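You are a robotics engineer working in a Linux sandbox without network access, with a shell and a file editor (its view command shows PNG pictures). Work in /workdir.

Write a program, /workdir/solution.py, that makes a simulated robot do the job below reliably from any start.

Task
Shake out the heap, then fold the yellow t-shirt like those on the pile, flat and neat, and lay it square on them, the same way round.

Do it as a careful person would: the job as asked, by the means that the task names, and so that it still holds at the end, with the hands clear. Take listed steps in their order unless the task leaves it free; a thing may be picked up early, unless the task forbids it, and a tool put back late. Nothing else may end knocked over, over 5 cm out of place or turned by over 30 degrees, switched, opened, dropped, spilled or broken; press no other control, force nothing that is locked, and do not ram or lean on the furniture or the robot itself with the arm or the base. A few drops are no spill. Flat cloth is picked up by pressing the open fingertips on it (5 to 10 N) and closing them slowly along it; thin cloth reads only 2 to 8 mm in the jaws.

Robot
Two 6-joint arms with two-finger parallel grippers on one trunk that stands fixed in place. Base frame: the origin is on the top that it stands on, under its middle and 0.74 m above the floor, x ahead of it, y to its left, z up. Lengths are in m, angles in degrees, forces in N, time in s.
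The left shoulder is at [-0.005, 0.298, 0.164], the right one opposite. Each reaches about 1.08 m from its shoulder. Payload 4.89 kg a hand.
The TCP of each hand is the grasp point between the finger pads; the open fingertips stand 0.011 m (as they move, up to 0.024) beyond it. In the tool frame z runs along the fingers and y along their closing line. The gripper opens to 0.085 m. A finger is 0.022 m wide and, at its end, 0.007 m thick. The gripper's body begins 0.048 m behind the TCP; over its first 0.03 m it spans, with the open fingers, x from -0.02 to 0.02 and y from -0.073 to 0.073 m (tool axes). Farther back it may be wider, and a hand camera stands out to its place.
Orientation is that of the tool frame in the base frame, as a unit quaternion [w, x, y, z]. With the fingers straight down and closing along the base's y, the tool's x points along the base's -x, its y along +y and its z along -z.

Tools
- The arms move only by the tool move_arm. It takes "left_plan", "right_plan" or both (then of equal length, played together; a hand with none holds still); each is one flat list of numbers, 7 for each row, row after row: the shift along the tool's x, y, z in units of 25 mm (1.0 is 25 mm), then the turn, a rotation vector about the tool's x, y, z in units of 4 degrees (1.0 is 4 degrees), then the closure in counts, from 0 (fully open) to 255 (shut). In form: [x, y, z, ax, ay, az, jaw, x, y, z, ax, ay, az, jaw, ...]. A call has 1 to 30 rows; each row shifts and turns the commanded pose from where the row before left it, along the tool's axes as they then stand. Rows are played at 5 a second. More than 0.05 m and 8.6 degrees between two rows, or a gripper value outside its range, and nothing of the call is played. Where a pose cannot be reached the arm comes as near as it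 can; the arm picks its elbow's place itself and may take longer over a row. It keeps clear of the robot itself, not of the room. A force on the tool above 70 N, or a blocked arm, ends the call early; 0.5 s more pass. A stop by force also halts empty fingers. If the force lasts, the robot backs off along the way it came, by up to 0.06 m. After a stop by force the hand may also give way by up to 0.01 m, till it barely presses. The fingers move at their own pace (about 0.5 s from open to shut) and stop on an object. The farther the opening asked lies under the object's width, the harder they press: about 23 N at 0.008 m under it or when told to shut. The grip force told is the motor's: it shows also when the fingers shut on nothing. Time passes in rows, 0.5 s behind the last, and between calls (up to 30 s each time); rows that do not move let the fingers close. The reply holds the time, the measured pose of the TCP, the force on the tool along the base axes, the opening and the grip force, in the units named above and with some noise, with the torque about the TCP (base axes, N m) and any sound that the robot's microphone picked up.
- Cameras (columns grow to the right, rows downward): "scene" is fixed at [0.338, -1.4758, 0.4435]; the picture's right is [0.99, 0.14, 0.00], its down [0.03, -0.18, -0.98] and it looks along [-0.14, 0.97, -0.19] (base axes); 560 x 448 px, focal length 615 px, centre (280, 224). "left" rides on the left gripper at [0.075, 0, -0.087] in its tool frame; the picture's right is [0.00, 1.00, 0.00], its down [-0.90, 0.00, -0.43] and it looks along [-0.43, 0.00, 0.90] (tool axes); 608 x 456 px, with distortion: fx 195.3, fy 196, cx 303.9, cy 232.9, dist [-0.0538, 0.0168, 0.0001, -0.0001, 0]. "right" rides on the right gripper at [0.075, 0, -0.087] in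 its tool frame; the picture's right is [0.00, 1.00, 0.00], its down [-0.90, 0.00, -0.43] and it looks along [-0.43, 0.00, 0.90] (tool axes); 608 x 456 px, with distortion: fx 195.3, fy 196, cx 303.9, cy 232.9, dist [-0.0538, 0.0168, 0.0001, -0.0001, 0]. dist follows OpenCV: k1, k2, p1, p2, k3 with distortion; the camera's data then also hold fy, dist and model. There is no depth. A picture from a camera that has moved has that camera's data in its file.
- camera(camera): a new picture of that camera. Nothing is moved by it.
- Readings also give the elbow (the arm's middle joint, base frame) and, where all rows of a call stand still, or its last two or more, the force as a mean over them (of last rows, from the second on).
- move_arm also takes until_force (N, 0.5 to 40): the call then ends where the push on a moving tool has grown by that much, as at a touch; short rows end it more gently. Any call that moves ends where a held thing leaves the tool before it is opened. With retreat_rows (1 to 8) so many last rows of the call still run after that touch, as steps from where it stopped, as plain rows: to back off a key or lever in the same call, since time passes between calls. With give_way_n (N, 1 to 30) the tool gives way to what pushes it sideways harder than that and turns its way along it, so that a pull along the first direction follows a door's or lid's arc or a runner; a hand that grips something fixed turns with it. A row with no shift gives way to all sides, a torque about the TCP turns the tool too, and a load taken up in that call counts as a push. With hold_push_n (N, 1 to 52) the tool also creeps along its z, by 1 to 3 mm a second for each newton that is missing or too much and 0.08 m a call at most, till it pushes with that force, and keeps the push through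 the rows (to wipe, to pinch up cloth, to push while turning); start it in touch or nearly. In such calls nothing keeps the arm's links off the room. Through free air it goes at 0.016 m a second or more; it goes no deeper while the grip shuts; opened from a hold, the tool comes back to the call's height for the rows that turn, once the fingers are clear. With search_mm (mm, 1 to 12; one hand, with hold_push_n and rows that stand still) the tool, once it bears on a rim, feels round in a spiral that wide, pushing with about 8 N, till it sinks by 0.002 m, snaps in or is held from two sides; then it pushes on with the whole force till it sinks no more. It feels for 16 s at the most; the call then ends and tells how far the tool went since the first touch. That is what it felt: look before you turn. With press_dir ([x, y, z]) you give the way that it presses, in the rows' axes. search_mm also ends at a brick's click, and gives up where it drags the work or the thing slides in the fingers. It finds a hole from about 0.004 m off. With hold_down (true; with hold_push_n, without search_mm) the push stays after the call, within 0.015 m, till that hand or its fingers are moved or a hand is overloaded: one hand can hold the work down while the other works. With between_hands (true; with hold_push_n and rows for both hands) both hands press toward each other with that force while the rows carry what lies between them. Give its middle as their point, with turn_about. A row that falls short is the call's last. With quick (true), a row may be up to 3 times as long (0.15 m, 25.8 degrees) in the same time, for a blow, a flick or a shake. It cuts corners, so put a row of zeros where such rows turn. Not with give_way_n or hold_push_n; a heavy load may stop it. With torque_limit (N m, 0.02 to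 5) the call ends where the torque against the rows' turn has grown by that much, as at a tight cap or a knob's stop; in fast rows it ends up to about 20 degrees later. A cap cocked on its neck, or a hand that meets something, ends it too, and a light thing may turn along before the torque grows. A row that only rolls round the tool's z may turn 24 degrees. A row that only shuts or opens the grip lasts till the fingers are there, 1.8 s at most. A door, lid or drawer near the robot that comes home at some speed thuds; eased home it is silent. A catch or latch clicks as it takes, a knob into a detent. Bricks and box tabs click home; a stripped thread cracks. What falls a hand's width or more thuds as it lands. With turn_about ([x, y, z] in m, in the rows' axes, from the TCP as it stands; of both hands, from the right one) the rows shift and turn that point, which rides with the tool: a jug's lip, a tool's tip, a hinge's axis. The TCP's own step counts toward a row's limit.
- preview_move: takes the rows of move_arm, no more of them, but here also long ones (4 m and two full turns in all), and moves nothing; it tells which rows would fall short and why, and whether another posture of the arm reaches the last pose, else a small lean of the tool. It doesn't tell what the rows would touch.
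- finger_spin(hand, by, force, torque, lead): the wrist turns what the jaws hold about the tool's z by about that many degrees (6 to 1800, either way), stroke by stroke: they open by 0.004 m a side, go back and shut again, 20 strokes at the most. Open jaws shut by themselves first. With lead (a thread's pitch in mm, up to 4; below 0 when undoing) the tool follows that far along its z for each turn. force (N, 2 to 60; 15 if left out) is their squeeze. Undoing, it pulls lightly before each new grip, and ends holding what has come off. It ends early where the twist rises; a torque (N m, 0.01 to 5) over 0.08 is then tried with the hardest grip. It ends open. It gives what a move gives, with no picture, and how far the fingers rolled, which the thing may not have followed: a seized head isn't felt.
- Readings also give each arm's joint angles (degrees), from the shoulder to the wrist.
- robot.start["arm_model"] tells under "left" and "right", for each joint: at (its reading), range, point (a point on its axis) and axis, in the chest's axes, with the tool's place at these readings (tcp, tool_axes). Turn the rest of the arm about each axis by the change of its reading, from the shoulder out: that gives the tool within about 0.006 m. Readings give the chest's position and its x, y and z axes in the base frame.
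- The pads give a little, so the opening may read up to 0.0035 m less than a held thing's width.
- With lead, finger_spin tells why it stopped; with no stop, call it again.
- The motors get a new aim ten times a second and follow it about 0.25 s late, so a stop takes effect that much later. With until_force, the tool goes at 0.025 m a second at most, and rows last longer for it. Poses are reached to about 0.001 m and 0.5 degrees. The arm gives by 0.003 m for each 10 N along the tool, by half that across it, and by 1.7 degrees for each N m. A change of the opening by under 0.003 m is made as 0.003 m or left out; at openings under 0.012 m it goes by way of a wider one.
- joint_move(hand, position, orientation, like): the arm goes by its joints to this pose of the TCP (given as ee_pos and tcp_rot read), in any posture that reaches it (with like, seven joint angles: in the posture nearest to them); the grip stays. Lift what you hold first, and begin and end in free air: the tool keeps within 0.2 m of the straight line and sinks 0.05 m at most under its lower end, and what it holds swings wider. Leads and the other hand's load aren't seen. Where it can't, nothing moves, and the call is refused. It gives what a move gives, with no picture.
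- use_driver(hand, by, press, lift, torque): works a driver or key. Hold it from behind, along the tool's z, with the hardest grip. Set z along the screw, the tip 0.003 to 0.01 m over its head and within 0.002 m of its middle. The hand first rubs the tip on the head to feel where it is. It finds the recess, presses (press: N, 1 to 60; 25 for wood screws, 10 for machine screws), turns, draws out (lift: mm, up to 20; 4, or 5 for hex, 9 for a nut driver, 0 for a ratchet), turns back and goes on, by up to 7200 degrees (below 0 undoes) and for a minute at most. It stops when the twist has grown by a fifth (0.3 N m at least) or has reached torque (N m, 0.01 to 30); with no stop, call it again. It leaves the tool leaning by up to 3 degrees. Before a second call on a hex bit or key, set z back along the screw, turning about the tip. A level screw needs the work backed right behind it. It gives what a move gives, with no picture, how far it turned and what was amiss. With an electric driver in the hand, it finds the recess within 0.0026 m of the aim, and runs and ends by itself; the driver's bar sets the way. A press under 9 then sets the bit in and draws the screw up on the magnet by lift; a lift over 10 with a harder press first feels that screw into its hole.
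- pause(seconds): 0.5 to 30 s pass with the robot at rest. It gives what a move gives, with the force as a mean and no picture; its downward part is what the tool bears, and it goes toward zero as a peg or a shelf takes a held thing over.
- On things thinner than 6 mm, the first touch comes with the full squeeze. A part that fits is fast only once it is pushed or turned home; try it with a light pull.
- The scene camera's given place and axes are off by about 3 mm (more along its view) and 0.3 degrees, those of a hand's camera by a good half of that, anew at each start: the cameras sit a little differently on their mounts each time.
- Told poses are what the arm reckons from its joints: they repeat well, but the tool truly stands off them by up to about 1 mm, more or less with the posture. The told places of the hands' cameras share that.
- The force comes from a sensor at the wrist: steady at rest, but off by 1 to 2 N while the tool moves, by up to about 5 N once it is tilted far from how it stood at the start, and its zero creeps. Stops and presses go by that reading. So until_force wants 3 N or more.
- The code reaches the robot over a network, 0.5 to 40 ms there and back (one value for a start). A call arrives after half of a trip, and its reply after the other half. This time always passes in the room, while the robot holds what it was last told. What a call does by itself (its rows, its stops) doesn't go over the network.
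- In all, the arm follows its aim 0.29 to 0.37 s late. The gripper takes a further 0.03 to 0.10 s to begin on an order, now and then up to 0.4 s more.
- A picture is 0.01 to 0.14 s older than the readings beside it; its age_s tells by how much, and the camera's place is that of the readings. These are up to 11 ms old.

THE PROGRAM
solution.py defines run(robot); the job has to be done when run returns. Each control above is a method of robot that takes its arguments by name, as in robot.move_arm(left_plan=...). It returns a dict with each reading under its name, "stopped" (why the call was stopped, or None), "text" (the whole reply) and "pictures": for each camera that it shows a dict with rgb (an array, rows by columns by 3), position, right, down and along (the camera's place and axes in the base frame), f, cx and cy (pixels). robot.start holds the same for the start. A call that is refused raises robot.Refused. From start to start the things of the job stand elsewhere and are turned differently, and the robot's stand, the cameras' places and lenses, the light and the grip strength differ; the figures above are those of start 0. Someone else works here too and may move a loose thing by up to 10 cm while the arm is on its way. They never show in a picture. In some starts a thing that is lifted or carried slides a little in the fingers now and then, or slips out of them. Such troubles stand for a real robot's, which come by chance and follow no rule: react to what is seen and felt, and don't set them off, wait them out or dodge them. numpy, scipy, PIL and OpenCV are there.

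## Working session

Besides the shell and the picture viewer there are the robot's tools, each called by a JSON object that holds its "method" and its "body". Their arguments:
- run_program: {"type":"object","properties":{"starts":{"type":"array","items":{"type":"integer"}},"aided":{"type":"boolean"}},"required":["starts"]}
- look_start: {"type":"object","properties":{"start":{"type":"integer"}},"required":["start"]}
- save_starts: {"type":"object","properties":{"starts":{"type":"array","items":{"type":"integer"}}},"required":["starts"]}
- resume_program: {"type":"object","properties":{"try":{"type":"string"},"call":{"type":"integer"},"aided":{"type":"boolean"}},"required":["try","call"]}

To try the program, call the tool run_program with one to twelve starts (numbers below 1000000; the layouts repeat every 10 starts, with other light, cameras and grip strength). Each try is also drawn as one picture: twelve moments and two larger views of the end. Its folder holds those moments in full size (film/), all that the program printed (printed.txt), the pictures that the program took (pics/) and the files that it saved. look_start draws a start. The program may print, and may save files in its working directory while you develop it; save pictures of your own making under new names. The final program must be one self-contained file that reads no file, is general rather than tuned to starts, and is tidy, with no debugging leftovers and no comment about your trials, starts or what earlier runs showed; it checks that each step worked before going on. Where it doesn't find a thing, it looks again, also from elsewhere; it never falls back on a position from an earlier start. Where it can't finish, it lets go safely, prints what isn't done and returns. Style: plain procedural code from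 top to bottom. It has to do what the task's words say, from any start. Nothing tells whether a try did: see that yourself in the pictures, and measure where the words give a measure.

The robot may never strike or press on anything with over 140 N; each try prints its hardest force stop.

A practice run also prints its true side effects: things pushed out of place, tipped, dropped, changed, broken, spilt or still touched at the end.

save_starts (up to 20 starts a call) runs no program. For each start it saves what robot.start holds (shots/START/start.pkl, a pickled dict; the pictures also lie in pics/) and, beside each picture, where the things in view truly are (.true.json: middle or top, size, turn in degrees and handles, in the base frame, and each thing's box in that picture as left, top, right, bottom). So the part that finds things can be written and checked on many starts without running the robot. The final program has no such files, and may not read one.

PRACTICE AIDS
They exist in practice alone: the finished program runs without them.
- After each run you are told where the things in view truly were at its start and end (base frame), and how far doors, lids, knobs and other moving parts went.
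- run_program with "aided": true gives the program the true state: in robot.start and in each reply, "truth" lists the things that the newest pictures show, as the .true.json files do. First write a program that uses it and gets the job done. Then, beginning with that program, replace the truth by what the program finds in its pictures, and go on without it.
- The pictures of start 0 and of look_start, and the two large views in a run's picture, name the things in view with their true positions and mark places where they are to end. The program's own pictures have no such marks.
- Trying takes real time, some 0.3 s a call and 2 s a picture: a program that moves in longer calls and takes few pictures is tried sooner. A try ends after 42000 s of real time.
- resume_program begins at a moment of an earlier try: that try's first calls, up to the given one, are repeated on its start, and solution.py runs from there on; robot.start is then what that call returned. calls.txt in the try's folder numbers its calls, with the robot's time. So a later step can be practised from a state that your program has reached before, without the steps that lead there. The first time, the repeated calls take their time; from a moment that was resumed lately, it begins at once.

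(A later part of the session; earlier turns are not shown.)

```bash
cd /workdir/dev; cat parts/c_move.py
```

```text
# ---------------------------------------------------------------- moving

def take_readings(reply):
    state["reply"] = reply
    for hand, name in enumerate(HANDS):
        w, x, y, z = reply[name + "_tcp_rot"]
        turn = Rotation.from_quat([x, y, z, w]).as_matrix()
        yaw, roll, lean = Rotation.from_matrix(turn @ FINGERS_DOWN).as_euler("ZYX", degrees=True)
        pose = state["poses"][hand]
        pose[:3] = np.array(reply[name + "_ee_pos"]) + turn[:, 2] * finger_reach(pose[6])
        joints = reply[name + "_joint angles"]
        twist = SIDE[hand] * (joints[6] - joints[0])
        pose[3:6] = twist + wrap(yaw - twist), lean, roll


def play(rows, hands, **options):
    """One call of move_arm through these poses."""
    limit = 3 if options.get("quick") else 1
    plans = {}
    for hand in hands:
        place, turn = tool_frame(state["poses"][hand])
        numbers = []
        for goal, goal_turn, gap in zip(*tool_frame(rows[:, hand]), rows[:, hand, 6]):
            shift = turn.T @ (goal - place)
            spin = Rotation.from_matrix(turn.T @ goal_turn).as_rotvec(degrees=True)
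            shift *= min(1, 0.0498 * limit / (np.linalg.norm(shift) + 1e-9))
            spin *= min(1, 8.55 * limit / (np.linalg.norm(spin) + 1e-9))
            numbers += [*(shift / 0.025).tolist(), *(spin / 4).tolist(), int(round(255 * (1 - gap / 0.085)))]
            place, turn = place + turn @ shift, turn @ Rotation.from_rotvec(spin, degrees=True).as_matrix()
        plans[HANDS[hand] + "_plan"] = numbers
        state["poses"][hand, 6] = rows[-1, hand, 6]
    take_readings(state["robot"].move_arm(**plans, **options))
    return state["reply"]["stopped"]


def follow(keys, step=0.047, hands=(0, 1), **options):
    """Move through the key poses, at most one step (m) a row.  Tells whether a touch ended it."""
    hands, rows, last = list(hands), [], state["poses"]
    for key, length in zip(keys, np.broadcast_to(step, len(keys))):
        places, turns = tool_frame(last + (key - last) * np.linspace(0, 1, 9)[:, None, None])
        way = np.linalg.norm(np.diff(places, axis=0), axis=-1)[:, hands].max()
        cosine = ((turns[1:] * turns[:-1]).sum((-1, -2))[:, hands].min() - 1) / 2
        count = max(1, int(np.ceil(8 * max(way / length, np.degrees(np.arccos(min(cosine, 1))) / (16 if options.get("quick") else 8.3)))))
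        for i in range(1, count + 1):
            rows.append(last + (key - last) * i / count)
            rows[-1][:, 6] = key[:, 6]
        last = key
    for part in np.array_split(np.array(rows), (len(rows) + 29) // 30):
        stopped = play(part, hands, **options)
        for hand in (0, 1):
            if state["holding"][hand] and part[-1, hand, 6] == 0 and not has_cloth(hand):
                raise Trouble("the shirt slipped out of the %s hand" % HANDS[hand])
        if stopped and "until_force" in options:
            return True
        if stopped:
            raise Trouble(stopped)
    if np.abs(state["poses"] - keys[-1])[hands, :3].max() > 0.04:
        raise Trouble("a hand did not get to its place")
    return False


def has_cloth(hand):
    return 0.0008 < state["reply"][HANDS[hand] + "_opening"] < 0.03


def travel(goal):
    """Go to a pair of poses through free air, round the other arm if need be."""
    start = state["poses"].copy()
    freedom = [[FIXED] * 2] + [[CARRY if held else FREE for held in state["holding"]]] * 2 + [[FIXED] * 2]
    best = None
    for detour in ((), (0,), (1,), (0, 1)):
        keys = start + (goal - start) * np.array([0, 0.3, 0.7, 1])[:, None, None]
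        keys[1:, :, 6] = goal[:, 6]
        for hand in (0, 1):
            if not state["holding"][hand]:
                keys[1:3, hand, 2] = np.maximum(keys[1:3, hand, 2], 0.14)
                if hand in detour:
                    keys[1:3, hand, :3] = (keys[1:3, hand, :3] + parked(hand)[:3]) / 2
        result = plan(keys, freedom)
        if best is None or result[1] > best[1]:
            best = result
        if best[1] > 0.028:
            break
    if best[1] < min(0.012, clearances(start).min() - 0.005):
        raise Trouble("there is no clear way for the arms")
    follow(best[0][1:], step=0.07, quick=True)


def pinch(key, hands, thick=False):
    """Press the open fingertips on the cloth at this pose and shut them along it, wider if they take none."""
    key, empty = key.copy(), list(hands)
    key[hands, 2] += 0.011 * np.abs(np.sin(np.radians(key[hands, 5]))) - PRESS
    for _ in range(3):
        above, shut = key.copy(), key.copy()
        above[empty, 2] += 0.035 if thick else 0.012
        shut[empty, 6] = 0
        if thick:
            follow([above], hands=empty)
            follow([key - [0, 0, 0.004, 0, 0, 0, 0]], hands=empty, until_force=5)
            shut[empty, :6] = state["poses"][empty, :6]
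            play(np.linspace(state["poses"], shut, 4)[[0, 0, 0, 1, 2, 3]], empty, hold_push_n=7)
        else:
            follow([above, key], step=(0.047, 0.007), hands=empty)
            state["poses"][empty] = key[empty]  # Rows go on from the pose asked for, not from where the table stopped it.
            play(np.linspace(key, shut, 4)[1:], empty)
            state["poses"][empty] = shut[empty]
        for hand in empty:
            state["holding"][hand] = has_cloth(hand)
        empty = [hand for hand in empty if not has_cloth(hand)]
        if not empty:
            return
        follow([state["poses"] + [0, 0, 0.015, 0, 0, 0, 0]], hands=empty)
        key[empty, 2] -= 0.001
        key[empty, 6] = np.minimum(key[empty, 6] + 0.02, 0.08)
    raise Trouble("the fingers took no cloth")


def let_go(hands, onward=None, stroke=STROKE):
    """Open a little and draw the fingers away, first a short way onward to stroke the edge flat."""
    opened = state["poses"].copy()
    opened[hands, 6] = [0.016 + state["reply"][HANDS[hand] + "_opening"] for hand in hands]
    back = -tool_frame(opened)[1][hands, :, 2]
    away = opened.copy()
    away[hands, :3] += 0.03 * back if onward is None else np.append(stroke * heading(onward), 0.002)
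    clear = away.copy()
    clear[hands, :3] += 0.01 * back + 0.05 * UP
    for hand in hands:
        state["holding"][hand] = False
    freedom = [[allowed if hand in hands else FIXED for hand in (0, 1)] for allowed in (FIXED, SET_DOWN, CARRY)]
    follow(plan([opened, away, clear], freedom)[0], step=(0.02, 0.015, 0.04), hands=hands)


def lift_and_shake(keys, hands):
    low = keys[-1].copy()
    low[hands, 2] -= 0.07
    follow([*keys, keys[-1], low, keys[-1], low, keys[-1]], step=0.08, quick=True)


def spacing(poses):
    return np.linalg.norm(poses[..., 0, :3] - poses[..., 1, :3], axis=-1)


def spaced(keys, width):
    """These key poses with the fingertips of the two hands this far apart."""
    keys = np.array(keys)
    middle = keys[:, :, :3].mean(1, keepdims=True)
    keys[:, :, :3] = middle + unit(keys[:, :, :3] - middle) * width / 2
    return keys


def begin(robot):
    state.update(robot=robot, lays=[], setbacks=0, packet=None, holding=[False, False], poses=np.zeros((2, 7)))
    state["poses"][:, 6] = [min(robot.start[name + "_opening"], 0.085) for name in HANDS]
    take_readings(robot.start)
```

```bash
cd /workdir/dev; cat parts/d_see.py
```

```text
# ---------------------------------------------------------------- seeing

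def project(picture, points):
    ray = points - picture["position"]
    depth = np.maximum(ray @ picture["along"], 1e-3)
    x, y = ray @ picture["right"] / depth, ray @ picture["down"] / depth
    square = np.minimum(x * x + y * y, 6)
    bend = 1 + picture["dist"][0] * square + picture["dist"][1] * square ** 2
    return ((x * bend * picture["f"] + picture["cx"]).astype(np.float32),
            (y * bend * picture["fy"] + picture["cy"]).astype(np.float32))


def morph(mask, operation, radius):
    kernel = cv2.getStructuringElement(cv2.MORPH_ELLIPSE, (2 * round(radius / CELL) + 1,) * 2)
    return cv2.morphologyEx(mask.astype(np.uint8), operation, kernel) > 0


def cells(points):
    return (points - GRID[0, 0]) / CELL


def signed_distance(mask):
    """For each cell, how far it lies outside of the mask (m); negative inside."""
    outside = cv2.distanceTransform((~mask).astype(np.uint8), cv2.DIST_L2, 5)
    inside = cv2.distanceTransform(mask.astype(np.uint8), cv2.DIST_L2, 5)
    return CELL * np.where(mask, 0.5 - inside, outside - 0.5)


def sample(field, points):
    return ndimage.map_coordinates(field, cells(points).T, order=1, mode="nearest")


def filled(polygon):
    corners = np.round(16 * cells(polygon)[:, ::-1]).astype(np.int32)
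    return cv2.fillPoly(np.zeros(GRID.shape[:2], np.uint8), [corners], 1, shift=4) > 0


def top_view(picture, height):
    """The picture laid on the table's grid at this height, sorted into colours."""
    column, row = project(picture, np.dstack([GRID, np.full(GRID.shape[:2], height)]))
    rows, columns = picture["rgb"].shape[:2]
    seen = (column > 1) & (column < columns - 2) & (row > 1) & (row < rows - 2)
    rgb = cv2.remap(picture["rgb"], column, row, cv2.INTER_LINEAR).astype(np.float32)
    rgb = cv2.GaussianBlur(rgb, (0, 0), 0.6) + 4
    table = seen & (rgb.max(2) < 1.35 * rgb.min(2)) & (rgb.sum(2) > 150)
    if table.sum() < 100:
        raise Trouble("the camera does not see the table")
    red, green, blue = np.moveaxis(rgb / np.median(rgb[table], 0), 2, 0)
    warm = seen & (red > 1.6 * blue) & (red > 0.3)
    red_band = morph(warm & (green < 0.58 * red), cv2.MORPH_OPEN, 0.004)
    blue_band = seen & (blue > 1.22 * red) & (green < 1.38 * red) & (blue > 0.4) & (signed_distance(red_band) < 0.07)
    blue_band = morph(blue_band, cv2.MORPH_OPEN, 0.004)
    stripes = morph(red_band | blue_band, cv2.MORPH_CLOSE, 0.026)
    cloth = ndimage.binary_fill_holes(morph(warm | stripes, cv2.MORPH_CLOSE, 0.006))
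    return {"cloth": morph(cloth, cv2.MORPH_OPEN, 0.004), "red": red_band, "blue": blue_band, "seen": seen,
            "dark": morph(red + green + blue < 1.15, cv2.MORPH_DILATE, 0.004),
            "eye": np.array(picture["position"]), "height": height}


def patches(view, without=False):
    """The separate pieces of cloth in a view, the largest first."""
    labels, count = ndimage.label(morph(view["cloth"] & ~np.bool_(without), cv2.MORPH_OPEN, 0.004))
    found = []
    for label in range(1, count + 1):
        mask = labels == label
        if mask.sum() * CELL ** 2 < 0.006:
            continue
        contour = max(cv2.findContours(mask.astype(np.uint8), cv2.RETR_EXTERNAL, cv2.CHAIN_APPROX_NONE)[0], key=len)
        found.append({"points": GRID[mask], "outline": GRID[contour[::4, 0, 1], contour[::4, 0, 0]],
                      "distance": signed_distance(mask), "red": GRID[mask & view["red"]], "blue": GRID[mask & view["blue"]],
                      "centre": GRID[mask].mean(0), "area": mask.sum() * CELL ** 2,
                      "whole": view["seen"][morph(mask, cv2.MORPH_DILATE, 0.004)].all()})
    return sorted(found, key=lambda patch: -patch["area"])


def measure(patch, rough):
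    """A patch as a box that is headed roughly this way: where its ends are, its size and how ragged it is."""
    points, direction, middle = patch["points"], rough, patch["centre"]
    for _ in range(3):
        along, across = (points - middle) @ heading(direction), (points - middle) @ heading(direction + 90)
        stations = np.linspace(along.min() + 0.025, along.max() - 0.04, 14)
        slices = [across[np.abs(along - station) < 0.004] for station in stations]
        low, high = np.array([s.min(initial=1) for s in slices]), np.array([s.max(initial=-1) for s in slices])
        slope, offset = stats.theilslopes((low + high) / 2, stations)[:2]
        middle = middle + offset * heading(direction + 90)
        direction += np.degrees(np.arctan(slope))
    width = np.median(high - low) + CELL / 2
    back = np.median([along[np.abs(across - lane * width) < 0.004].min(initial=0) for lane in (-0.3, -0.15, 0, 0.15, 0.3)])
    front = np.mean([along[across * side > 0].max(initial=0) for side in (1, -1)])
    return {"heading": direction, "back": middle + back * heading(direction), "length": front - back, "width": width,
            "centre": middle + (back + front) / 2 * heading(direction),
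            "ragged": max(np.abs(across).max() - width / 2, back - along.min()),
            "fill": patch["area"] / (width * (front - back))}


def corners(box):
    along, across = heading(box["heading"]) * box["length"] / 2, heading(box["heading"] + 90) * box["width"] / 2
    return box["centre"] + np.array([along + across, along - across, -along - across, across - along])


def print_pose(patch, rough):
    """The middle of the print's red band, and the heading square to the band that is nearest to this one."""
    axis = bearing(np.linalg.eigh(np.cov(patch["red"].T))[1][:, 0])
    return patch["red"].mean(0), nearest_way(axis, rough)


def as_packet(patch):
    """A folded shirt's box, headed toward its collar, or None if the patch is no folded shirt."""
    if len(patch["red"]) * CELL ** 2 < 0.0012:
        return None
    red = patch["red"].mean(0)
    middle, axis = print_pose(patch, bearing(red - patch["blue"].mean(0) if len(patch["blue"]) > 50 else patch["centre"] - red))
    box = measure(patch, wrap(axis))
    box["print"] = middle, wrap(axis)
    squarish = 0.9 < box["length"] / box["width"] < 1.7
    return box if patch["whole"] and squarish and box["fill"] > 0.85 and box["ragged"] < 0.03 else None


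def pile_shadow(view):
    """The cells of a view that the pile covers."""
    foot = corners(state["pile"])
    eye = view["eye"]
    top = eye[:2] + (foot - eye[:2]) * (eye[2] - view["height"]) / (eye[2] - PILE_TOP)
    hull = cv2.convexHull(np.vstack([foot, top]).astype(np.float32))[:, 0]
    return morph(filled(hull), cv2.MORPH_DILATE, 0.012)


def place(pose, points):
    """Where points of the pattern lie for a pose (x, y, collar's heading, then perhaps a fold line)."""
    points = np.array(points, float)
    if len(pose) > 3:
        normal = heading(pose[3])
        points = points - 2 * np.maximum(points @ normal - pose[4], 0)[..., None] * normal
    return pose[:2] + points @ np.array([heading(pose[2] - 90), -heading(pose[2])])


def misfit(pose, patch):
    """Distances from the patch's outline to the pattern's, and of the pattern's beyond the patch."""
    points = (patch["outline"] - pose[:2]) @ np.array([heading(pose[2] - 90), -heading(pose[2])]).T
    distance = sample(state["pattern"], points + PATTERN_ORIGIN)
    if len(pose) > 3:
        normal = heading(pose[3])
        beyond = points @ normal - pose[4]
        mirrored = sample(state["pattern"], points - 2 * beyond[:, None] * normal + PATTERN_ORIGIN)
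        distance = np.maximum(np.minimum(distance, mirrored), beyond)
    return np.concatenate([distance + CELL / 2, np.maximum(sample(patch["distance"], place(pose, state["rim"])), 0)])


def settle(pose, gaps):
    """The nearest pose at which these gaps are least, and their root mean square there."""
    scale = np.array([0.01, 0.01, 3, 3, 0.01])[:len(pose)]
    shift = optimize.least_squares(lambda s: gaps(pose + (s - 50) * scale), np.full(len(pose), 50.0),
                                   diff_step=1e-3, loss="soft_l1", f_scale=0.004, max_nfev=25).x
    pose = pose + (shift - 50) * scale
    return pose, np.sqrt(np.mean(gaps(pose) ** 2))


def refine(pose, patch):
    return settle(pose, lambda trial: misfit(trial, patch))


def recognise(patch, folds):
    """Fit the pattern to a patch, starting from each of these fold lines; an empty one stands for none."""
    fits = []
    for fold in folds:
        guesses = []
        for direction in range(0, 360, 15):
            pose = np.array([0, 0, direction, *fold], float)
            pose[:2] = patch["centre"] - place(pose, state["rim"]).mean(0)
            guesses.append(pose)
        guesses.sort(key=lambda guess: np.abs(misfit(guess, patch)).sum())
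        fits += [refine(guess, patch) for guess in guesses[:3]]
    return min(fits, key=lambda fit: fit[1])


def find_hem(patch):
    """The pattern's pose if an end of the patch is the straight hem with its two square corners, else None."""
    rim = state["rim"][state["rim"][:, 1] > HEM[1] - 0.065]

    def gaps(pose):
        return sample(patch["distance"], place(pose, rim))

    guesses = []
    for direction in range(0, 360, 4):
        along, across = patch["outline"] @ heading(direction), patch["outline"] @ heading(direction + 90)
        end = across[along < along.min() + 0.04]
        top = (along.min() + HEM[1]) * heading(direction) + (end.min() + end.max()) / 2 * heading(direction + 90)
        guesses.append(np.append(top, direction))
    fits = [settle(guess, gaps) for guess in sorted(guesses, key=lambda guess: np.abs(gaps(guess)).sum())[:4]]
    pose, error = min(fits, key=lambda fit: fit[1])
    return pose if error < 0.0048 else None


def tip_near(patch, point, outward):
    """The point of the outline near this one that stands out farthest."""
    offsets = patch["outline"] - point
    return patch["outline"][np.argmax(offsets @ outward - 8 * dot(offsets, offsets))]


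def draw_pattern():
    half = np.array([(0.0, 0.016), (0.03, 0.012), NECK, SHOULDER, SLEEVE, CUFF, ARMPIT, HEM])
    polygon = np.vstack([half, half[:0:-1] * [-1, 1]])
    state["pattern"] = signed_distance(filled(polygon + PATTERN_ORIGIN))
    state["rim"] = np.vstack([np.linspace(a, b, int(np.linalg.norm(b - a) / 0.015) + 1, endpoint=False)
                              for a, b in zip(polygon, np.roll(polygon, -1, 0))])
```

```bash
cd /workdir/dev; cat parts/e_steps.py
```

```text
# ---------------------------------------------------------------- looking for things

def photo(hand):
    return state["robot"].camera(camera=HANDS[hand])["pictures"][HANDS[hand]]


def look(spot, height=0.41):
    """Bring a free hand's camera over a spot of the table and take a picture."""
    hand = 1 if state["holding"][0] else 0
    x = np.clip(spot[0] - 0.02, 0.22, 0.42)
    roll = max(0.0, 4 + np.degrees(np.arctan2(x - spot[0], height + 0.1)))
    pose = pose_at((x + 0.075 - 0.002 * roll, np.clip(spot[1], -0.25, 0.3 if x > 0.3 else 0.15)), height, 0, 0, roll, 0.085)
    travel(choose([{hand: [pose]}], [VIEW], either_way=False)[1][0])
    return photo(hand)


def find_pile():
    """Look for the pile, where it was last seen and then elsewhere; returns the picture that shows it."""
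    spots = [state["pile"]["centre"]] if "pile" in state else []
    for spot in spots + [(0.13, 0.15), (0.13, -0.15), (0.42, 0.2), (0.42, -0.2)]:
        for _ in range(2):
            picture = look(spot, 0.33)
            boxes = [box for box in map(as_packet, patches(top_view(picture, PILE_TOP - 0.004))) if box]
            if not boxes:
                break
            box = min(boxes, key=lambda box: np.linalg.norm(box["centre"] - spot))
            if np.linalg.norm(box["centre"] - spot) < 0.08:
                state["pile"] = box
                return picture
            spot = box["centre"]
    raise Trouble("the pile is not to be seen")


def shirt_in(picture, height=0.004):
    view = top_view(picture, height)
    return next(iter(patches(view, pile_shadow(view))), None)


def find_shirt(spot, height=0.004):
    """Look at the shirt from right above it, beginning at this spot."""
    others = [(0.42, -0.15), (0.15, -0.2), (0.42, 0.3), (0.15, 0.2)]
    for _ in range(6):
        shirt = shirt_in(look(spot), height)
        if shirt and shirt["whole"] and np.linalg.norm(shirt["centre"] - spot) < 0.14:
            return shirt
        if shirt:
            spot = shirt["centre"]
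        elif others:
            spot = others.pop(0)
    raise Trouble("the shirt is not to be seen")


def still_there(shirt, hand, height):
    """Whether the cloth under a hovering hand lies as it did in the last look."""
    view = top_view(photo(hand), height + 0.006)
    near = view["seen"] & ~view["dark"] & (np.linalg.norm(GRID - state["poses"][hand, :2], axis=-1) < 0.06)
    inside, outside = near & (shirt["distance"] < -0.008), near & (shirt["distance"] > 0.03)
    return (inside & ~view["cloth"]).sum() + (outside & view["cloth"]).sum() < 0.35 * near.sum() + 1


def take(shirt, options, freedom, thick=False):
    """Pinch the shirt where the best option begins; returns its hands and the key poses that follow."""
    option, keys = choose(options, freedom)
    hands = [hand for hand in sorted(option) if not state["holding"][hand]]
    hover = keys[0].copy()
    hover[hands, 2] += 0.13 if thick else 0.08
    travel(hover)
    if not still_there(shirt, hands[0], keys[0, hands[0], 2]):
        raise Trouble("the shirt is no longer where it was seen")
    pinch(keys[0], hands, thick)
    keys[1:, sorted(option), 6] = 0
    return sorted(option), keys[1:]


# ---------------------------------------------------------------- shaking out

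def end_grip(shirt, end):
    """A point just inside an end of the shirt, and the heading from the end to it."""
    inward = unit(shirt["points"][np.linalg.norm(shirt["points"] - end, axis=1) < 0.06].mean(0) - end)
    return end + 0.02 * inward, bearing(inward)


def far_ends(shirt, origin):
    """Ends of the shirt that lie apart from each other, those farthest from the origin first."""
    outline, ends = shirt["outline"], []
    for point in outline[np.argsort(-np.linalg.norm(outline - origin, axis=1))]:
        if all(np.linalg.norm(point - end) > 0.06 for end in ends):
            ends.append(point)
    return ends[:8]


def third_corner(shirt):
    """If the shirt lies doubled between two far ends, the corner that stands off from that line."""
    first = far_ends(shirt, shirt["centre"])[0]
    span = far_ends(shirt, first)[0] - first
    off = np.abs((shirt["outline"] - first) @ heading(bearing(span) + 90))
    return [shirt["outline"][off.argmax()]] if np.linalg.norm(span) > 0.4 and off.max() > 0.1 else []


def trailing_stroke(hand):
    """From high up, down and across the table, so that what hangs from the hand comes to lie behind it."""
    side = SIDE[hand]
    return [pose_at((0.45, -0.15 * side), 0.565, -90 * side, 0, -50),
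            pose_at((0.45, 0.1 * side), 0.3, -90 * side, 0, -20),
            pose_at((0.45, 0.4 * side), 0.025, -90 * side, 0, -10)]


def draw_out(shirt, choices, thick=False):
    """Lift the shirt by one end, shake it and lay it out at full length.  The hand keeps its hold."""
    options = []
    for hand, end in choices:
        point, inward = end_grip(shirt, end)
        turn = nearest_way(inward, -70 * SIDE[hand])
        options.append({hand: [pose_at(point, 0, turn, gap=0.06), pose_at(point, 0.15, turn)] + trailing_stroke(hand)})
    hands, keys = take(shirt, options, [(0, 0, 0, 15, 0, 6), LOOSE, LOOSE, LOOSE, SET_DOWN], thick)
    lift_and_shake(keys[:2], hands)
    follow(keys[2:], step=0.06, quick=True)
    return hands[0]


def lay_down(keys, onward):
    """Lift the shirt with both hands, draw it taut, shake it and lay it down along the keys."""
    width, held = spacing(keys[2]), spacing(state["poses"])
    lifting = spaced(keys[:3], min(held, width))
    if held < width - 0.012:
        follow(lifting, step=0.07, quick=True)
        if follow(keys[2:3], until_force=3):
            width = spacing(state["poses"]) - 0.012
        lifting = spaced(keys[2:3], width)
    lift_and_shake(lifting, [0, 1])
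    follow(spaced(keys[3:], width), step=0.04)
    let_go([0, 1], onward)


def spread_between_ends(shirt, end):
    """With one end held, take the other and lay the shirt down doubled along that line."""
    point, inward = end_grip(shirt, end)
    option = {}
    for hand, side in enumerate(SIDE):
        start = state["poses"][hand]
        if not state["holding"][hand]:
            start = pose_at(point, 0, nearest_way(inward, -90 * side), gap=0.06)
        turn = -90 * side - 10
        path = [((0.42, 0.0), 0.32, -15), ((0.29, -0.04), 0.43, -20), ((0.24, -0.04), 0.33, -20),
                ((0.4, -0.08), 0.17, -15), ((0.545, -0.11), 0.02, -10)]
        option[hand] = [start, pose_at(start, 0.12, start[3])] + [
            pose_at(middle + 0.265 * side * heading(80), z, turn, 0, roll) for middle, z, roll in path]
    lay_down(take(shirt, [option], [(0, 0, 0, 15, 0, 6)] + [CARRY] * 5 + [SET_DOWN])[1], None)


def shake_out(shirt, choices):
    """Hang the shirt by an end, then by its lowest end, and so on, till it is held across its longest span."""
    state["lays"] = []
    for lift in range(3):
        holder = draw_out(shirt, choices, thick=lift == 0 and shirt["area"] < 0.06)
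        held = state["poses"][holder, :2].copy()
        shirt = find_shirt((0.45, 0.15 * SIDE[holder]))
        ends = far_ends(shirt, held)
        if np.linalg.norm(ends[0] - held) > LONG_SPAN or lift == 2:
            return spread_between_ends(shirt, ends[0])
        let_go([holder])
        choices = [(1 - holder, end) for end in ends[:2]]


def side_grips(shirt, pose, side):
    """Where the inner finger goes at the sleeve's tip and the hem's corner of a side, with the ways out and up."""
    grips, marks = [], np.array([SLEEVE, HEM]) * [side, 1]
    for mark, slant, rise in zip(marks, (0, -1), (-0.003, 0.017)):
        tip, inner, lower = place(pose, mark + [(0, 0), (-0.002 * side, 0), (0, 0.002)])
        outward, upward = unit(tip - inner), unit(tip - lower)
        if at_fold(pose, mark):
            tip = tip_near(shirt, tip, unit(tip - shirt["centre"]))
            way = end_grip(shirt, tip)[1]
            up = nearest_way(way + 90, bearing(np.subtract(*place(pose, marks))))
            grips.append((tip + min(BITE, 0.028) * heading(way), -heading(way), heading(up)))
        else:
            tip = tip_near(shirt, tip, unit(outward + slant * upward))
            grips.append((tip - BITE * outward + rise * upward, outward, upward))
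    return grips


def spreading_place():
    """The pose in which the shirt is to be spread, clear of the pile."""
    pose, pile = SPREAD_POSE.copy(), signed_distance(filled(corners(state["pile"])))
    while pose[1] > 0.02 and sample(pile, place(pose, state["rim"])).min() < 0.015:
        pose[1] -= 0.01
    return pose


def lay_sideways(shirt, pose, side):
    """Hang the shirt by the sleeve and hem of one side and lay it down flat where it is to be folded."""
    goal = spreading_place()
    ends = np.array([(SLEEVE[0] - BITE, SLEEVE[1] + 0.003), (HEM[0] - BITE, HEM[1] - 0.017)])
    paths = ([(0.36, 0.38), (0.48, 0.53), (0.48, 0.47), (0.35, 0.37), (0.21, 0.25), (0.07, 0.1), (0, LAY_HEIGHT)],
             [(0.27, 0.31), (0.35, 0.445), (0.35, 0.385), (0.31, 0.29), (0.195, 0.19), (0.065, 0.075), (0, LAY_HEIGHT)])
    option = {}
    for hand, (inner, outward, upward) in enumerate(side_grips(shirt, pose, side)):
        turn = goal[2] - 180 + wrap(bearing(upward) - goal[2])
        option[hand] = [pose_at(inner + GAP / 2 * outward, 0, turn, gap=GAP), pose_at(inner - 0.02 * outward, 0.1, turn)]
        for (behind, z), lean in zip(paths[hand], (0, 0, 0, 0, -10, -12, -10)):
            option[hand].append(pose_at(place(goal, ends[hand] - [behind, 0]), z, goal[2] - 180, lean))
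    lay_down(take(shirt, [option], [ON_CLOTH] + [CARRY] * 7 + [SET_DOWN])[1], goal[2] - 90)
    state["lays"].append("side")


def lay_by_hem(shirt, pose, face_up):
    """Hang the shirt by its hem and lay it on its front.  A drape the other way first sets the sleeves trailing."""
    goal, upward = spreading_place(), heading(pose[2])
    grips = []
    for side in SIDE:
        outward = side * heading(pose[2] - 90)
        corner = tip_near(shirt, place(pose, [(side * HEM[0], HEM[1])])[0], unit(outward - upward))
        grips.append(corner - 0.017 * outward + (BITE - GAP / 2) * upward)
    path = [(0.5, DRAPE, 0.47), (0.75, DRAPE, 0.46), (1, DRAPE, 0.42), (1, 0, 0.42 - DRAPE), (1, -0.03, 0.44), (1, -0.03, 0.4),
            (1, 0.06, 0.31), (1, 0.18, 0.21), (1, 0.33, 0.088), (1, HEM[1] - BITE, LAY_HEIGHT)]
    route = [(share, place(goal, [(0, down)])[0], z) for share, down, z in path]
    route.insert(0, (0.25, (np.mean(grips, 0) + route[0][1]) / 2, 0.32))
    options = []
    for order in (-1, 1) if face_up else (1, -1):
        starts = grips[::order]
        first = 90 + wrap(pose[2] - 90 * order - 90)
        last = goal[2] + 90 * order * (1 if face_up else -1)
        option = {}
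        for hand, (start, side) in enumerate(zip(starts, SIDE)):
            option[hand] = [pose_at(start, 0, first, gap=GAP), pose_at(start + 0.03 * upward, 0.1, first)]
            for share, middle, z in route:
                turn = first + share * (last - first)
                option[hand].append(pose_at(middle + side * (HEM[0] - 0.017) * heading(turn), z, turn))
        options.append(option)
    lay_down(take(shirt, options, [ON_CLOTH] + [CARRY] * 11 + [SET_DOWN])[1], goal[2] + 180)
    state["lays"].append("hem")


def at_fold(pose, corner):
    """Whether the shirt is doubled along a line through this corner of the pattern."""
    return len(pose) > 3 and abs(corner @ heading(pose[3]) - pose[4]) < 0.035


def lies_free(pose, corner):
    """Whether no other part of a doubled shirt lies over or under this corner of the pattern."""
    point = corner - [np.sign(corner[0]) * BITE, 0]
    other = point - 2 * (point @ heading(pose[3]) - pose[4]) * heading(pose[3])
    return at_fold(pose, corner) or sample(state["pattern"], other[None] + PATTERN_ORIGIN)[0] > 0.01


def shows(shirt, pose, corner):
    """Whether the outline reaches out to this corner of the pattern."""
    return sample(shirt["distance"], place(pose, [corner]))[0] < 0.06


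def is_flat(shirt, pose):
    """Whether the outline is the pattern's.  The sleeves end up inside, so each further lay asks less of them."""
    gaps = sample(shirt["distance"], place(pose, state["rim"]))
    body = np.abs(state["rim"][:, 0]) <= ARMPIT[0]
    return (np.sqrt(np.mean(gaps[body] ** 2)) < 0.005 and gaps[body].max() < 0.02
            and gaps[~body].max() < 0.03 + 0.015 * state["lays"].count("hem"))


def ways_to_lay(shirt, pose, error, face_up):
    """The lays that the shirt's outline allows, the most promising first, and the free corners."""
    tips = [np.array(corner) * [side, 1] for corner in (SLEEVE, HEM) for side in (1, -1)]
    if error < (0.035 if state["lays"] else 0.016):
        free = [shows(shirt, pose, tip) for tip in tips]
    else:
        pose, error = recognise(shirt, FOLD_LINES)
        free = [error < 0.0115 and lies_free(pose, tip) for tip in tips]
    sides = [side for i, side in enumerate((1, -1)) if free[i] and free[i + 2]]
    ways = [(lay_sideways, pose, side) for side in (sides[::-1] if face_up else sides)]
    hem = find_hem(shirt)
    if hem is not None:
        ways.insert(len(ways) if state["lays"][-1:] == ["hem"] and not face_up else 0, (lay_by_hem, hem, face_up))
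    return ways, [tip_near(shirt, tip, unit(tip - shirt["centre"])) for tip in place(pose, tips)[free]]


def next_spreading_step(shirt):
    """Do what brings the shirt nearer to lying flat on its front; returns its pose once it does."""
    pose, error = recognise(shirt, [()])
    goal = spreading_place()
    face_up = len(shirt["red"]) * CELL ** 2 > 0.0008
    placed = np.linalg.norm(pose[:2] - goal[:2]) < 0.07 and abs(wrap(pose[2] - goal[2])) < 15
    if placed and not face_up and is_flat(shirt, pose):
        return pose
    ways, ends = ways_to_lay(shirt, pose, error, face_up)
    for lay, *how in ways if len(state["lays"]) < 6 else []:
        try:
            return lay(shirt, *how)
        except OutOfReach:
            pass
    ends += third_corner(shirt) + far_ends(shirt, shirt["centre"])
    choices = [(hand, end) for end in ends for hand in (0, 1)]
    first = state["setbacks"] % len(choices)
    shake_out(shirt, choices[first:] + choices[:first])


# ---------------------------------------------------------------- folding

def fold_over(shirt, starts, ends, rise, lean, height, orders):
    """Pinch the shirt at two points and carry them over in an arc to two others."""
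    way = unit((ends - starts).sum(0))
    phases = np.linspace(0, 1, 6)
    strokes = []
    for start, end in zip(starts, ends):
        start = start - GAP / 2 * way
        strokes.append([pose_at(start + (end - start) * (1 - np.cos(np.pi * t)) / 2,
                                rise * np.linalg.norm(end - start) / 2 * np.sin(np.pi * t) + height * t,
                                bearing(way) - 90, -lean * np.clip(1.7 * t - 0.7, 0, 1), gap=GAP) for t in phases])
    options = [dict(zip(order, strokes)) for order in orders]
    follow(take(shirt, options, [ON_CLOTH] + [CARRY] * 4 + [SET_DOWN])[1], step=0.03)
    let_go([0, 1], bearing(way))


def fold_side(shirt, pose, side):
    """Fold a sleeve and its side over the back; returns the shirt and its pose afterwards."""
    starts = np.array([grip[0] for grip in side_grips(shirt, pose, side)])
    outward = side * heading(pose[2] - 90)
    beyond = (starts - pose[:2]) @ outward - state["pile"]["width"] / 2
    fold_over(shirt, starts, starts - (2 * beyond[:, None] - SIDE_ALLOWANCE) * outward, 0.8, 40, 0.014, [(0, 1)])
    return find_shirt(shirt["centre"], 0.006)


def fold_in_half(shirt, strip):
    """Fold the collar down to the hem, so that the front comes up."""
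    upward, across = heading(strip["heading"]), heading(strip["heading"] + 90)
    lanes = strip["back"] + np.outer([1, -1], across) * (strip["width"] / 2 - 0.02)
    depth = BITE + 0.011
    landing = strip["length"] - 2 * state["pile"]["length"] - HALF_ALLOWANCE + depth
    fold_over(shirt, lanes + (strip["length"] - depth) * upward, lanes + landing * upward, 0.7, 32, 0.022, [(0, 1), (1, 0)])
    return find_shirt(strip["back"] + 0.1 * upward, 0.012)


def fold(shirt, pose):
    """Fold the flat shirt like those on the pile, checking each fold."""
    pile = state["pile"]
    shirt = fold_side(shirt, pose, -1)
    pose, error = refine(np.append(pose, [180, pile["width"] / 2]), shirt)
    check(error < 0.012 and abs(pose[4] - pile["width"] / 2) < 0.03, "the first side did not fold over cleanly")
    shirt = fold_side(shirt, pose[:3], 1)
    strip = measure(shirt, pose[2])
    check(abs(strip["width"] - pile["width"]) < 0.02 and strip["ragged"] < 0.018, "the second side did not fold over cleanly")
    return fold_in_half(shirt, strip)


def neat_packet(shirt):
    """The shirt's box if it lies folded to the size of the pile, else None."""
    packet = as_packet(shirt)
    if packet and packet["ragged"] < 0.018 and all(abs(packet[k] - state["pile"][k]) < 0.025 for k in ("width", "length")):
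        return packet


# ---------------------------------------------------------------- stacking

def draw_onto_pile(patch, packet, approach):
    """Pinch the folded edge near its corners, and draw it by way of the approach over the pile to its back edge.

    The approach is a list of (middle of the edge, the collar's heading, height), the first of them on the shirt.
    """
    pile = state["pile"]
    onward = heading(pile["heading"])
    end = pile["centre"] + (PACKET_LEAD - packet["length"] / 2) * onward
    route = approach + [(end + short * onward, pile["heading"], PILE_TOP + above)
                        for short, above in ((0.2, 0.035), (0.11, 0.03), (0.04, 0.024), (0, 0.012))]
    leans = [0] + [15] * (len(route) - 4) + [10, 0, 0]
    freedom = [(0, 0, 0, 3, 3, 3)] + [(0, 0, 0, 8, 20, 20)] * (len(route) - 1)

    def stroke(lane):
        return [pose_at(middle + lane * heading(way + 90), z, way + 90, -lean, gap=PACKET_GAP)
                for (middle, way, z), lean in zip(route, leans)]

    try:
        hands, keys = take(patch, [{0: stroke(left), 1: stroke(right)} for left, right in PACKET_LANES], freedom, thick=True)
    except OutOfReach:
        hands, keys = take(patch, [{1: stroke(0.0)}], freedom, thick=True)
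    follow(keys, step=0.035)
    let_go(hands, pile["heading"] + 180 if PACKET_STROKE else None, PACKET_STROKE)


def round_to_pile(packet):
    """The way on which the shirt follows its folded edge like a trailer, round to the pile's front."""
    pile = state["pile"]
    first, last = -heading(packet["heading"]), -heading(pile["heading"])
    start = packet["back"] - TRAIL * first
    end = pile["back"] - (pile["length"] + 0.03 + TRAIL) * last
    reach = np.linalg.norm(end - start)
    curve = interpolate.CubicHermiteSpline([0, 1], [start, end], [0.7 * reach * first, 1.3 * reach * last])
    phases = np.linspace(0, 1, 10)
    ways = np.degrees(np.unwrap([np.radians(bearing(-way)) for way in curve(phases, 1)]))
    points = curve(phases) + (TRAIL - PACKET_BITE) * unit(curve(phases, 1))
    return list(zip(points, ways, [0] + [0.025] * 7 + [0.035, 0.07]))


def off_the_pile(box):
    """The way on which the shirt is lifted off the pile by its folded edge and laid down before it."""
    pile = state["pile"]
    start, onward = box["back"] + PACKET_BITE * heading(box["heading"]), heading(pile["heading"])
    path = ((0.07, 0.13), (0.2, 0.28), (0.43, 0.29), (0.43, 0.22), (0.33, 0.13), (0.25, 0.08))
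    return [(start, box["heading"], PILE_TOP)] + [(pile["back"] + ahead * onward, pile["heading"], z) for ahead, z in path]


def packet_on_pile(packet):
    """Look at the pile; returns the patch there and the box of the folded shirt on it, found by its print.

    Returns None if much of the shirt lies beside the pile.
    """
    pile = state["pile"]
    picture = look(pile["centre"], 0.35)
    beside = shirt_in(picture)
    if beside and beside["area"] > 0.013:
        return None
    found = [patch for patch in patches(top_view(picture, PILE_TOP + 0.016)) if len(patch["red"]) > 200]
    check(found, "the folded shirt is not to be seen on the pile")
    middle, axis = print_pose(found[0], pile["heading"])
    turn = axis - packet["print"][1]
    box = dict(packet, heading=wrap(packet["heading"] + turn), print=(middle, axis))
    for name in ("centre", "back"):
        offset = packet[name] - packet["print"][0]
        box[name] = middle + offset[0] * heading(turn) + offset[1] * heading(turn + 90)
    return found[0], box


def overhang(box):
    """How far the corners of a box are from those of the pile, along the pile's edges."""
    axes = np.array([heading(state["pile"]["heading"]), heading(state["pile"]["heading"] + 90)])
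    return np.abs((corners(box) - corners(state["pile"])) @ axes.T).max()


def check(good, otherwise):
    if not good:
        raise Trouble(otherwise)
```

```bash
cd /workdir/dev; cat parts/f_run.py; for f in parts/z_*.py; do echo "#### $f"; cat $f; done
```

```text
# ---------------------------------------------------------------- the job

def put_down():
    """Lay down whatever the hands still hold, and let go of it."""
    held = [hand for hand in (0, 1) if state["holding"][hand] and has_cloth(hand)]
    state["holding"] = [hand in held for hand in (0, 1)]
    try:
        if held and state["poses"][held, 2].max() > 0.14:
            if len(held) == 2:
                let_go([held.pop()])
            stroke = [state["poses"][held[0]]] + trailing_stroke(held[0])
            keys = choose([{held[0]: stroke}], [FIXED, LOOSE, LOOSE, SET_DOWN])[1]
            travel(keys[0])
            follow(keys[1:])
        elif held:
            low = state["poses"].copy()
            on_pile = signed_distance(filled(corners(state["pile"])))
            low[held, 2] = np.minimum(low[held, 2], 0.03 + PILE_TOP * (sample(on_pile, low[held, :2]) < 0.06))
            follow([low], hands=held)
    finally:
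        if held:
            let_go(held)


def one_round(spot):
    """Look at the shirt and take the job one stage further, noting what is still undone."""
    stacked = state["packet"] and packet_on_pile(state["packet"])
    if stacked:
        patch, box = stacked
        if overhang(box) < SQUARE:
            state["undone"] = None
        else:
            draw_onto_pile(patch, box, off_the_pile(box))
        return
    state["packet"] = None
    shirt = find_shirt(spot)
    packet = neat_packet(shirt)
    if not packet:
        state["undone"] = "the shirt is not spread out, not folded and not on the pile"
        pose = next_spreading_step(shirt)
        if pose is None:
            return
        state["undone"] = "the shirt is not folded neatly and not on the pile"
        shirt = fold(shirt, pose)
        packet = neat_packet(shirt)
        check(packet, "the folded shirt is not neat")
    state["undone"] = "the folded shirt does not lie square on the pile"
    find_pile()
    state["packet"] = packet
    draw_onto_pile(shirt, packet, round_to_pile(packet))


def run(robot):
    begin(robot)
    draw_pattern()
    state["undone"], spot = "the pile was not found", None
    for _ in range(ROUNDS):
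        try:
            put_down()
            if not state["undone"] or state["reply"]["clock"] > PATIENCE:
                break
            if spot is None:
                heap = shirt_in(find_pile(), 0.02)
                spot = heap["centre"] if heap else (0.15, -0.2)
            else:
                spot = (0.41, -0.1)
            one_round(spot)
        except (Trouble, robot.Refused) as trouble:
            print("Going back a step:", trouble)
            state["setbacks"] += 1
    try:
        put_down()
    except (Trouble, robot.Refused) as trouble:
        print("While letting go:", trouble)
    if state["undone"]:
        print("Not done:", state["undone"])
#### parts/z_*.pycat: 'parts/z_*.py': No such file or directory
```

```bash
cd /workdir/dev; for f in z_a.py z_log.py z_dry.py sub.py ex.py t10.py smoke.py smoke2.py; do echo "#### $f"; cat $f; done
```

```text
#### z_a.py


# ================================================================ practice settings (not part of the program)
SPREAD_HOURS, FOLD_HOURS = 3.0, 4.2
def variant(number):
    k = number % 12
    return dict(PACKET_STROKE=[0.0, 0.02][k % 2], PACKET_GAP=[0.06, 0.045][k // 2 % 2])
def check(good, otherwise):
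    if not good:
        say('CHECK FAILED', otherwise)
        if hours() < 2.0 or 'side' not in otherwise: raise Trouble(otherwise)
strict_packet = neat_packet
def neat_packet(shirt):
    packet = strict_packet(shirt)
    if not packet and 'not folded neatly' in state['undone'] and len(shirt['red']) > 200 and shirt['area'] < 0.06:
        middle, axis = print_pose(shirt, -75); packet = measure(shirt, axis); packet['print'] = middle, axis; say('LENIENT PACKET', rounded(packet))
    return packet
strict_off = off_the_pile
def off_the_pile(box):
    if LOG['folded']: raise TimeUp('second correction')
    LOG['folded'] = True; return strict_off(box)
#### z_log.py


# ================================================================ practice log (not part of the program)
import os, pickle, time
np.set_printoptions(precision=3, suppress=True, linewidth=250)
G = globals(); LOG = dict(n=0, t0=time.time(), where=[], folded=False)
class TimeUp(BaseException): pass
def hours(): return (time.time() - LOG['t0']) / 3600
def say(*a): print('%6.1f %5.0f #%-3d' % (state['reply']['clock'], hours() * 3600, LOG['n']), *a, file=open('trace.txt', 'a'), flush=True)
class Logged:
    def __init__(s, robot): s.r, s.start, s.Refused = robot, robot.start, robot.Refused
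    def camera(s, camera, tag=None):
        r = s.r.camera(camera=camera); LOG['n'] += 1; pic = dict(r['pictures'][camera]); tag = tag or (LOG['where'] or ['top'])[-1]
        pic['png'] = cv2.imencode('.png', pic.pop('rgb')[:, :, ::-1])[1]
        pickle.dump(dict(pic=pic, truth=r.get('truth'), clock=state['reply']['clock'], poses=state['poses'].copy(), where=list(LOG['where']), pile=state.get('pile')), open('log_%03d_%s_%s.pkl' % (LOG['n'], tag, camera), 'wb'))
        if tag in ('look', 'end'):
            for t in r.get('truth') or []: say('   truth', {k: v for k, v in t.items() if k != 'corners'})
        return r
    def move_arm(s, **k):
        r = s.r.move_arm(**k); LOG['n'] += 1; state['reply'] = r; w = LOG['where'] or ['top']
        extra = [l for l in r['text'].split('\n') if not l.startswith(('clock', 'left_', 'right_', 'chest', 'head pan')) and 'joints allow' not in l]
        busy = any(state['holding']) or w[-1:] in (['pinch'], ['let_go'])
        if busy or extra: say('   ', '/'.join(w[-2:]), len(k.get('left_plan', k.get('right_plan'))) // 7, *['| %s %s F %s %.4f' % (h[0], r[h + '_ee_pos'], r[h + '_contact_force'], r[h + '_opening']) for h in HANDS if h + '_plan' in k], *extra)
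        if busy:
            for c in ['scene'] * (w[-1] != 'pinch') + [h for h in HANDS if h + '_plan' in k]: s.camera(c, 'x-' + w[-1])
        return r
def traced(name, before=None, after=None):
    f = G[name]
    def g(*a, **k):
        if before: before(*a)
        LOG['where'].append(name)
        try: r = f(*a, **k)
        except Trouble as e:
            say(name, 'TROUBLE', e); raise
        finally: LOG['where'].pop()
        if after: after(r, *a)
        return r
    G[name] = g
def cap(limit, name):
    def before(*a):
        if hours() > limit and not any(state['holding']): raise TimeUp(name)
        say('>>', name, *[np.round(x * 1.0, 3).tolist() for x in a if isinstance(x, (int, np.ndarray))])
    return before
def rounded(box): return {k: np.round(v, 3).tolist() for k, v in box.items() if k != 'print'}
for name in ('look', 'pinch', 'let_go', 'still_there', 'lay_down', 'lift_and_shake', 'travel', 'take'): traced(name)
for name in ('draw_out', 'spread_between_ends', 'lay_sideways', 'lay_by_hem'): traced(name, cap(SPREAD_HOURS, name))
for name in ('fold_over', 'draw_onto_pile'): traced(name, cap(FOLD_HOURS, name))
traced('recognise', None, lambda r, p, f: say('   fit', r[0], '%.1f mm' % (r[1] * 1000), 'red', len(p['red']), 'area %.4f' % p['area']))
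traced('find_pile', None, lambda r: say('   pile', rounded(state['pile'])))
traced('packet_on_pile', None, lambda r, p: say('   on pile', r and (rounded(r[1]), 'overhang %.3f' % overhang(r[1]))))
traced('is_flat', None, lambda r, s, p: say('   flat', r))
traced('find_hem', None, lambda r, s: say('   hem', r))
traced('fold_in_half', lambda s, strip: say('   strip', rounded(strip)))
traced('neat_packet', None, lambda r, s: as_packet(s) and say('   packet', rounded(as_packet(s)), bool(r)))
traced('far_ends', None, lambda r, s, o: say('   span %.3f' % np.linalg.norm(r[0] - o)))
job = run
def run(robot):
    here = os.getcwd(); number = int(here.split('start')[-1]) if 'start' in here else 0
    chosen = variant(number); G.update(chosen); print(chosen); logged = Logged(robot)
    try: job(logged)
    except TimeUp as e: print('TIME UP before', e)
    logged.camera('scene', 'end'); logged.camera('left', 'end'); say('end')
#### z_dry.py


# ================================================================ practice: empty-handed rehearsal
SPREAD_HOURS, FOLD_HOURS = 1, 1
def variant(number): return dict(PACKET_STROKE=[0.0, 0.02][number % 2])
def has_cloth(hand): return state['poses'][hand, 6] < 0.005
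def still_there(*a): return True
def pretend(pose):
    mask = filled(place(pose, state['rim'])); none = mask & False
    return patches(dict(cloth=mask, red=none, blue=none, seen=~none))[0]
def run(robot):
    begin(robot); draw_pattern(); find_pile(); goal = spreading_place()
    def step(f, *a):
        try: f(*a)
        except (Trouble, robot.Refused) as e:
            say('FAILED', f, e); state['holding'] = [False, False]
    packet = dict(heading=goal[2] - 180, back=place(goal, [(0, 0.225)])[0], length=0.218, width=0.184)
    step(draw_onto_pile, None, packet, round_to_pile(packet))
    packet.update(centre=state['pile']['centre'], print=state['pile']['print'], back=state['pile']['back'], heading=state['pile']['heading'])
    step(packet_on_pile, packet)




#### sub.py
def sub(f,a,b):
    p='/workdir/dev/parts/'+f; s=open(p).read(); assert s.count(a)==1,(s.count(a),a); open(p,'w').write(s.replace(a,b))
def between(f,a,b,new):
    p='/workdir/dev/parts/'+f; s=open(p).read(); i=s.index(a); j=s.index(b,i) if b else len(s); open(p,'w').write(s[:i]+new+s[j:])
#### ex.py
import sys; sys.path.insert(0,'/workdir/dev')
import mock
from mock import Mock, Cloth, rend, sheet, os, pickle
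from multiprocessing import Pool
import glob, time
exec(''.join(open(f).read() for f in sorted(glob.glob('/workdir/dev/parts/[a-y]_*.py'))))
np.set_printoptions(precision=3,suppress=True,linewidth=200)
def setup(seed=0,flat=None,free=False,**kw):
    cl=Cloth(**kw)
    if flat: cl.flat(*flat)
    m=Mock(seed,cl,'keep' if flat else None)
    if free: m.say=lambda *a:0; m.free=True
    begin(m); return m,cl
#### t10.py
from ex import *
import ex
from g5 import piles,names
draw_pattern()
def attempt(f,*a):
    got=[]
    def take(shirt,options,freedom,thick=False):
        t=time.time(); res=[]; P=ex.plan
        def plan(*a,**k): r=P(*a,**k); res.append((round(float(r[1]),3),round(r[2]))); return r
        ex.plan=plan
        try: o,keys=choose(options,freedom)
        except OutOfReach: keys=None
        ex.plan=P; got.append((keys,res,time.time()-t)); raise KeyError
    ex.take=take
    try: f(*a)
    except KeyError: pass
    return got[0]
def fresh(p):
    state.update(holding=[False,False],poses=np.zeros((2,7)),lays=[],setbacks=0,pile=dict(centre=p[:2]+0.004*heading(p[2]),heading=p[2],length=0.213,width=0.177,back=p[:2]-0.102*heading(p[2])))
def one(p):
    fresh(p); g=spreading_place(); pk=dict(heading=g[2]-180,back=place(g,[(0,0.225)])[0],length=0.218,width=0.184); s=str(p)
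    for lane in ((0.072,-0.072),(0.055,-0.072),(0.072,-0.055),(0.04,-0.072)):
        ex.PACKET_LANE=lane; keys,res,dt=attempt(draw_onto_pile,None,pk,round_to_pile(pk)); s+='\n   %s %s %.1fs'%(lane,min(res,key=lambda r:r[1]),dt)
        if keys is not None: s+=' last %s %s'%(keys[-1,:,3:6].round().ravel(),names[clearances(keys[-1]).argmin()])
    print(s,flush=True)
if __name__=='__main__': Pool(2).map(one,list(piles))
#### smoke.py
"""smoke.py seed...: the built solution.py on the offline cloth"""
import mock,sys,os,io,contextlib,traceback,time,numpy as np
from multiprocessing import Pool
def one(seed):
    d='/tmp/smoke/start%d'%seed; os.system('rm -rf %s; mkdir -p %s'%(d,d)); os.chdir(d); g={}; exec(open('/workdir/solution.py').read(),g); t=time.time()
    m=mock.Mock(seed,mock.Cloth(h=0.016,dt=0.001,B=4e-6),slip=float(os.environ.get('SLIP',0))); g['PATIENCE']=int(os.environ.get('PATIENCE',300))
    with open('printed.txt','w') as out, contextlib.redirect_stdout(out):
        try: g['run'](m)
        except Exception: traceback.print_exc(file=out)
        print('t=%.0f awake %.0f cpu %.0f'%(m.t,m.awake,time.time()-t))
if __name__=='__main__': Pool(2).map(one,[int(a) for a in sys.argv[1:]],1)
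#### smoke2.py
"""the built solution.py on the offline cloth, from a flat shirt"""
import mock,sys,os,io,contextlib,traceback,time,numpy as np
from multiprocessing import Pool
def one(seed):
    d='/tmp/smoke/start%d'%seed; os.system('rm -rf %s; mkdir -p %s'%(d,d)); os.chdir(d); g={}; exec(open('/workdir/solution.py').read(),g); t=time.time()
    cl=mock.Cloth(B=8e-6,dt=0.001); cl.flat(0.41,-0.095,102,[1,-1][seed%2]); m=mock.Mock(seed,cl,'keep'); g['PATIENCE']=200
    with open('printed.txt','w') as out, contextlib.redirect_stdout(out):
        try: g['run'](m)
        except Exception: traceback.print_exc(file=out)
        print('t=%.0f awake %.0f cpu %.0f'%(m.t,m.awake,time.time()-t))
if __name__=='__main__': Pool(2).map(one,[int(a) for a in sys.argv[1:]],1)
```

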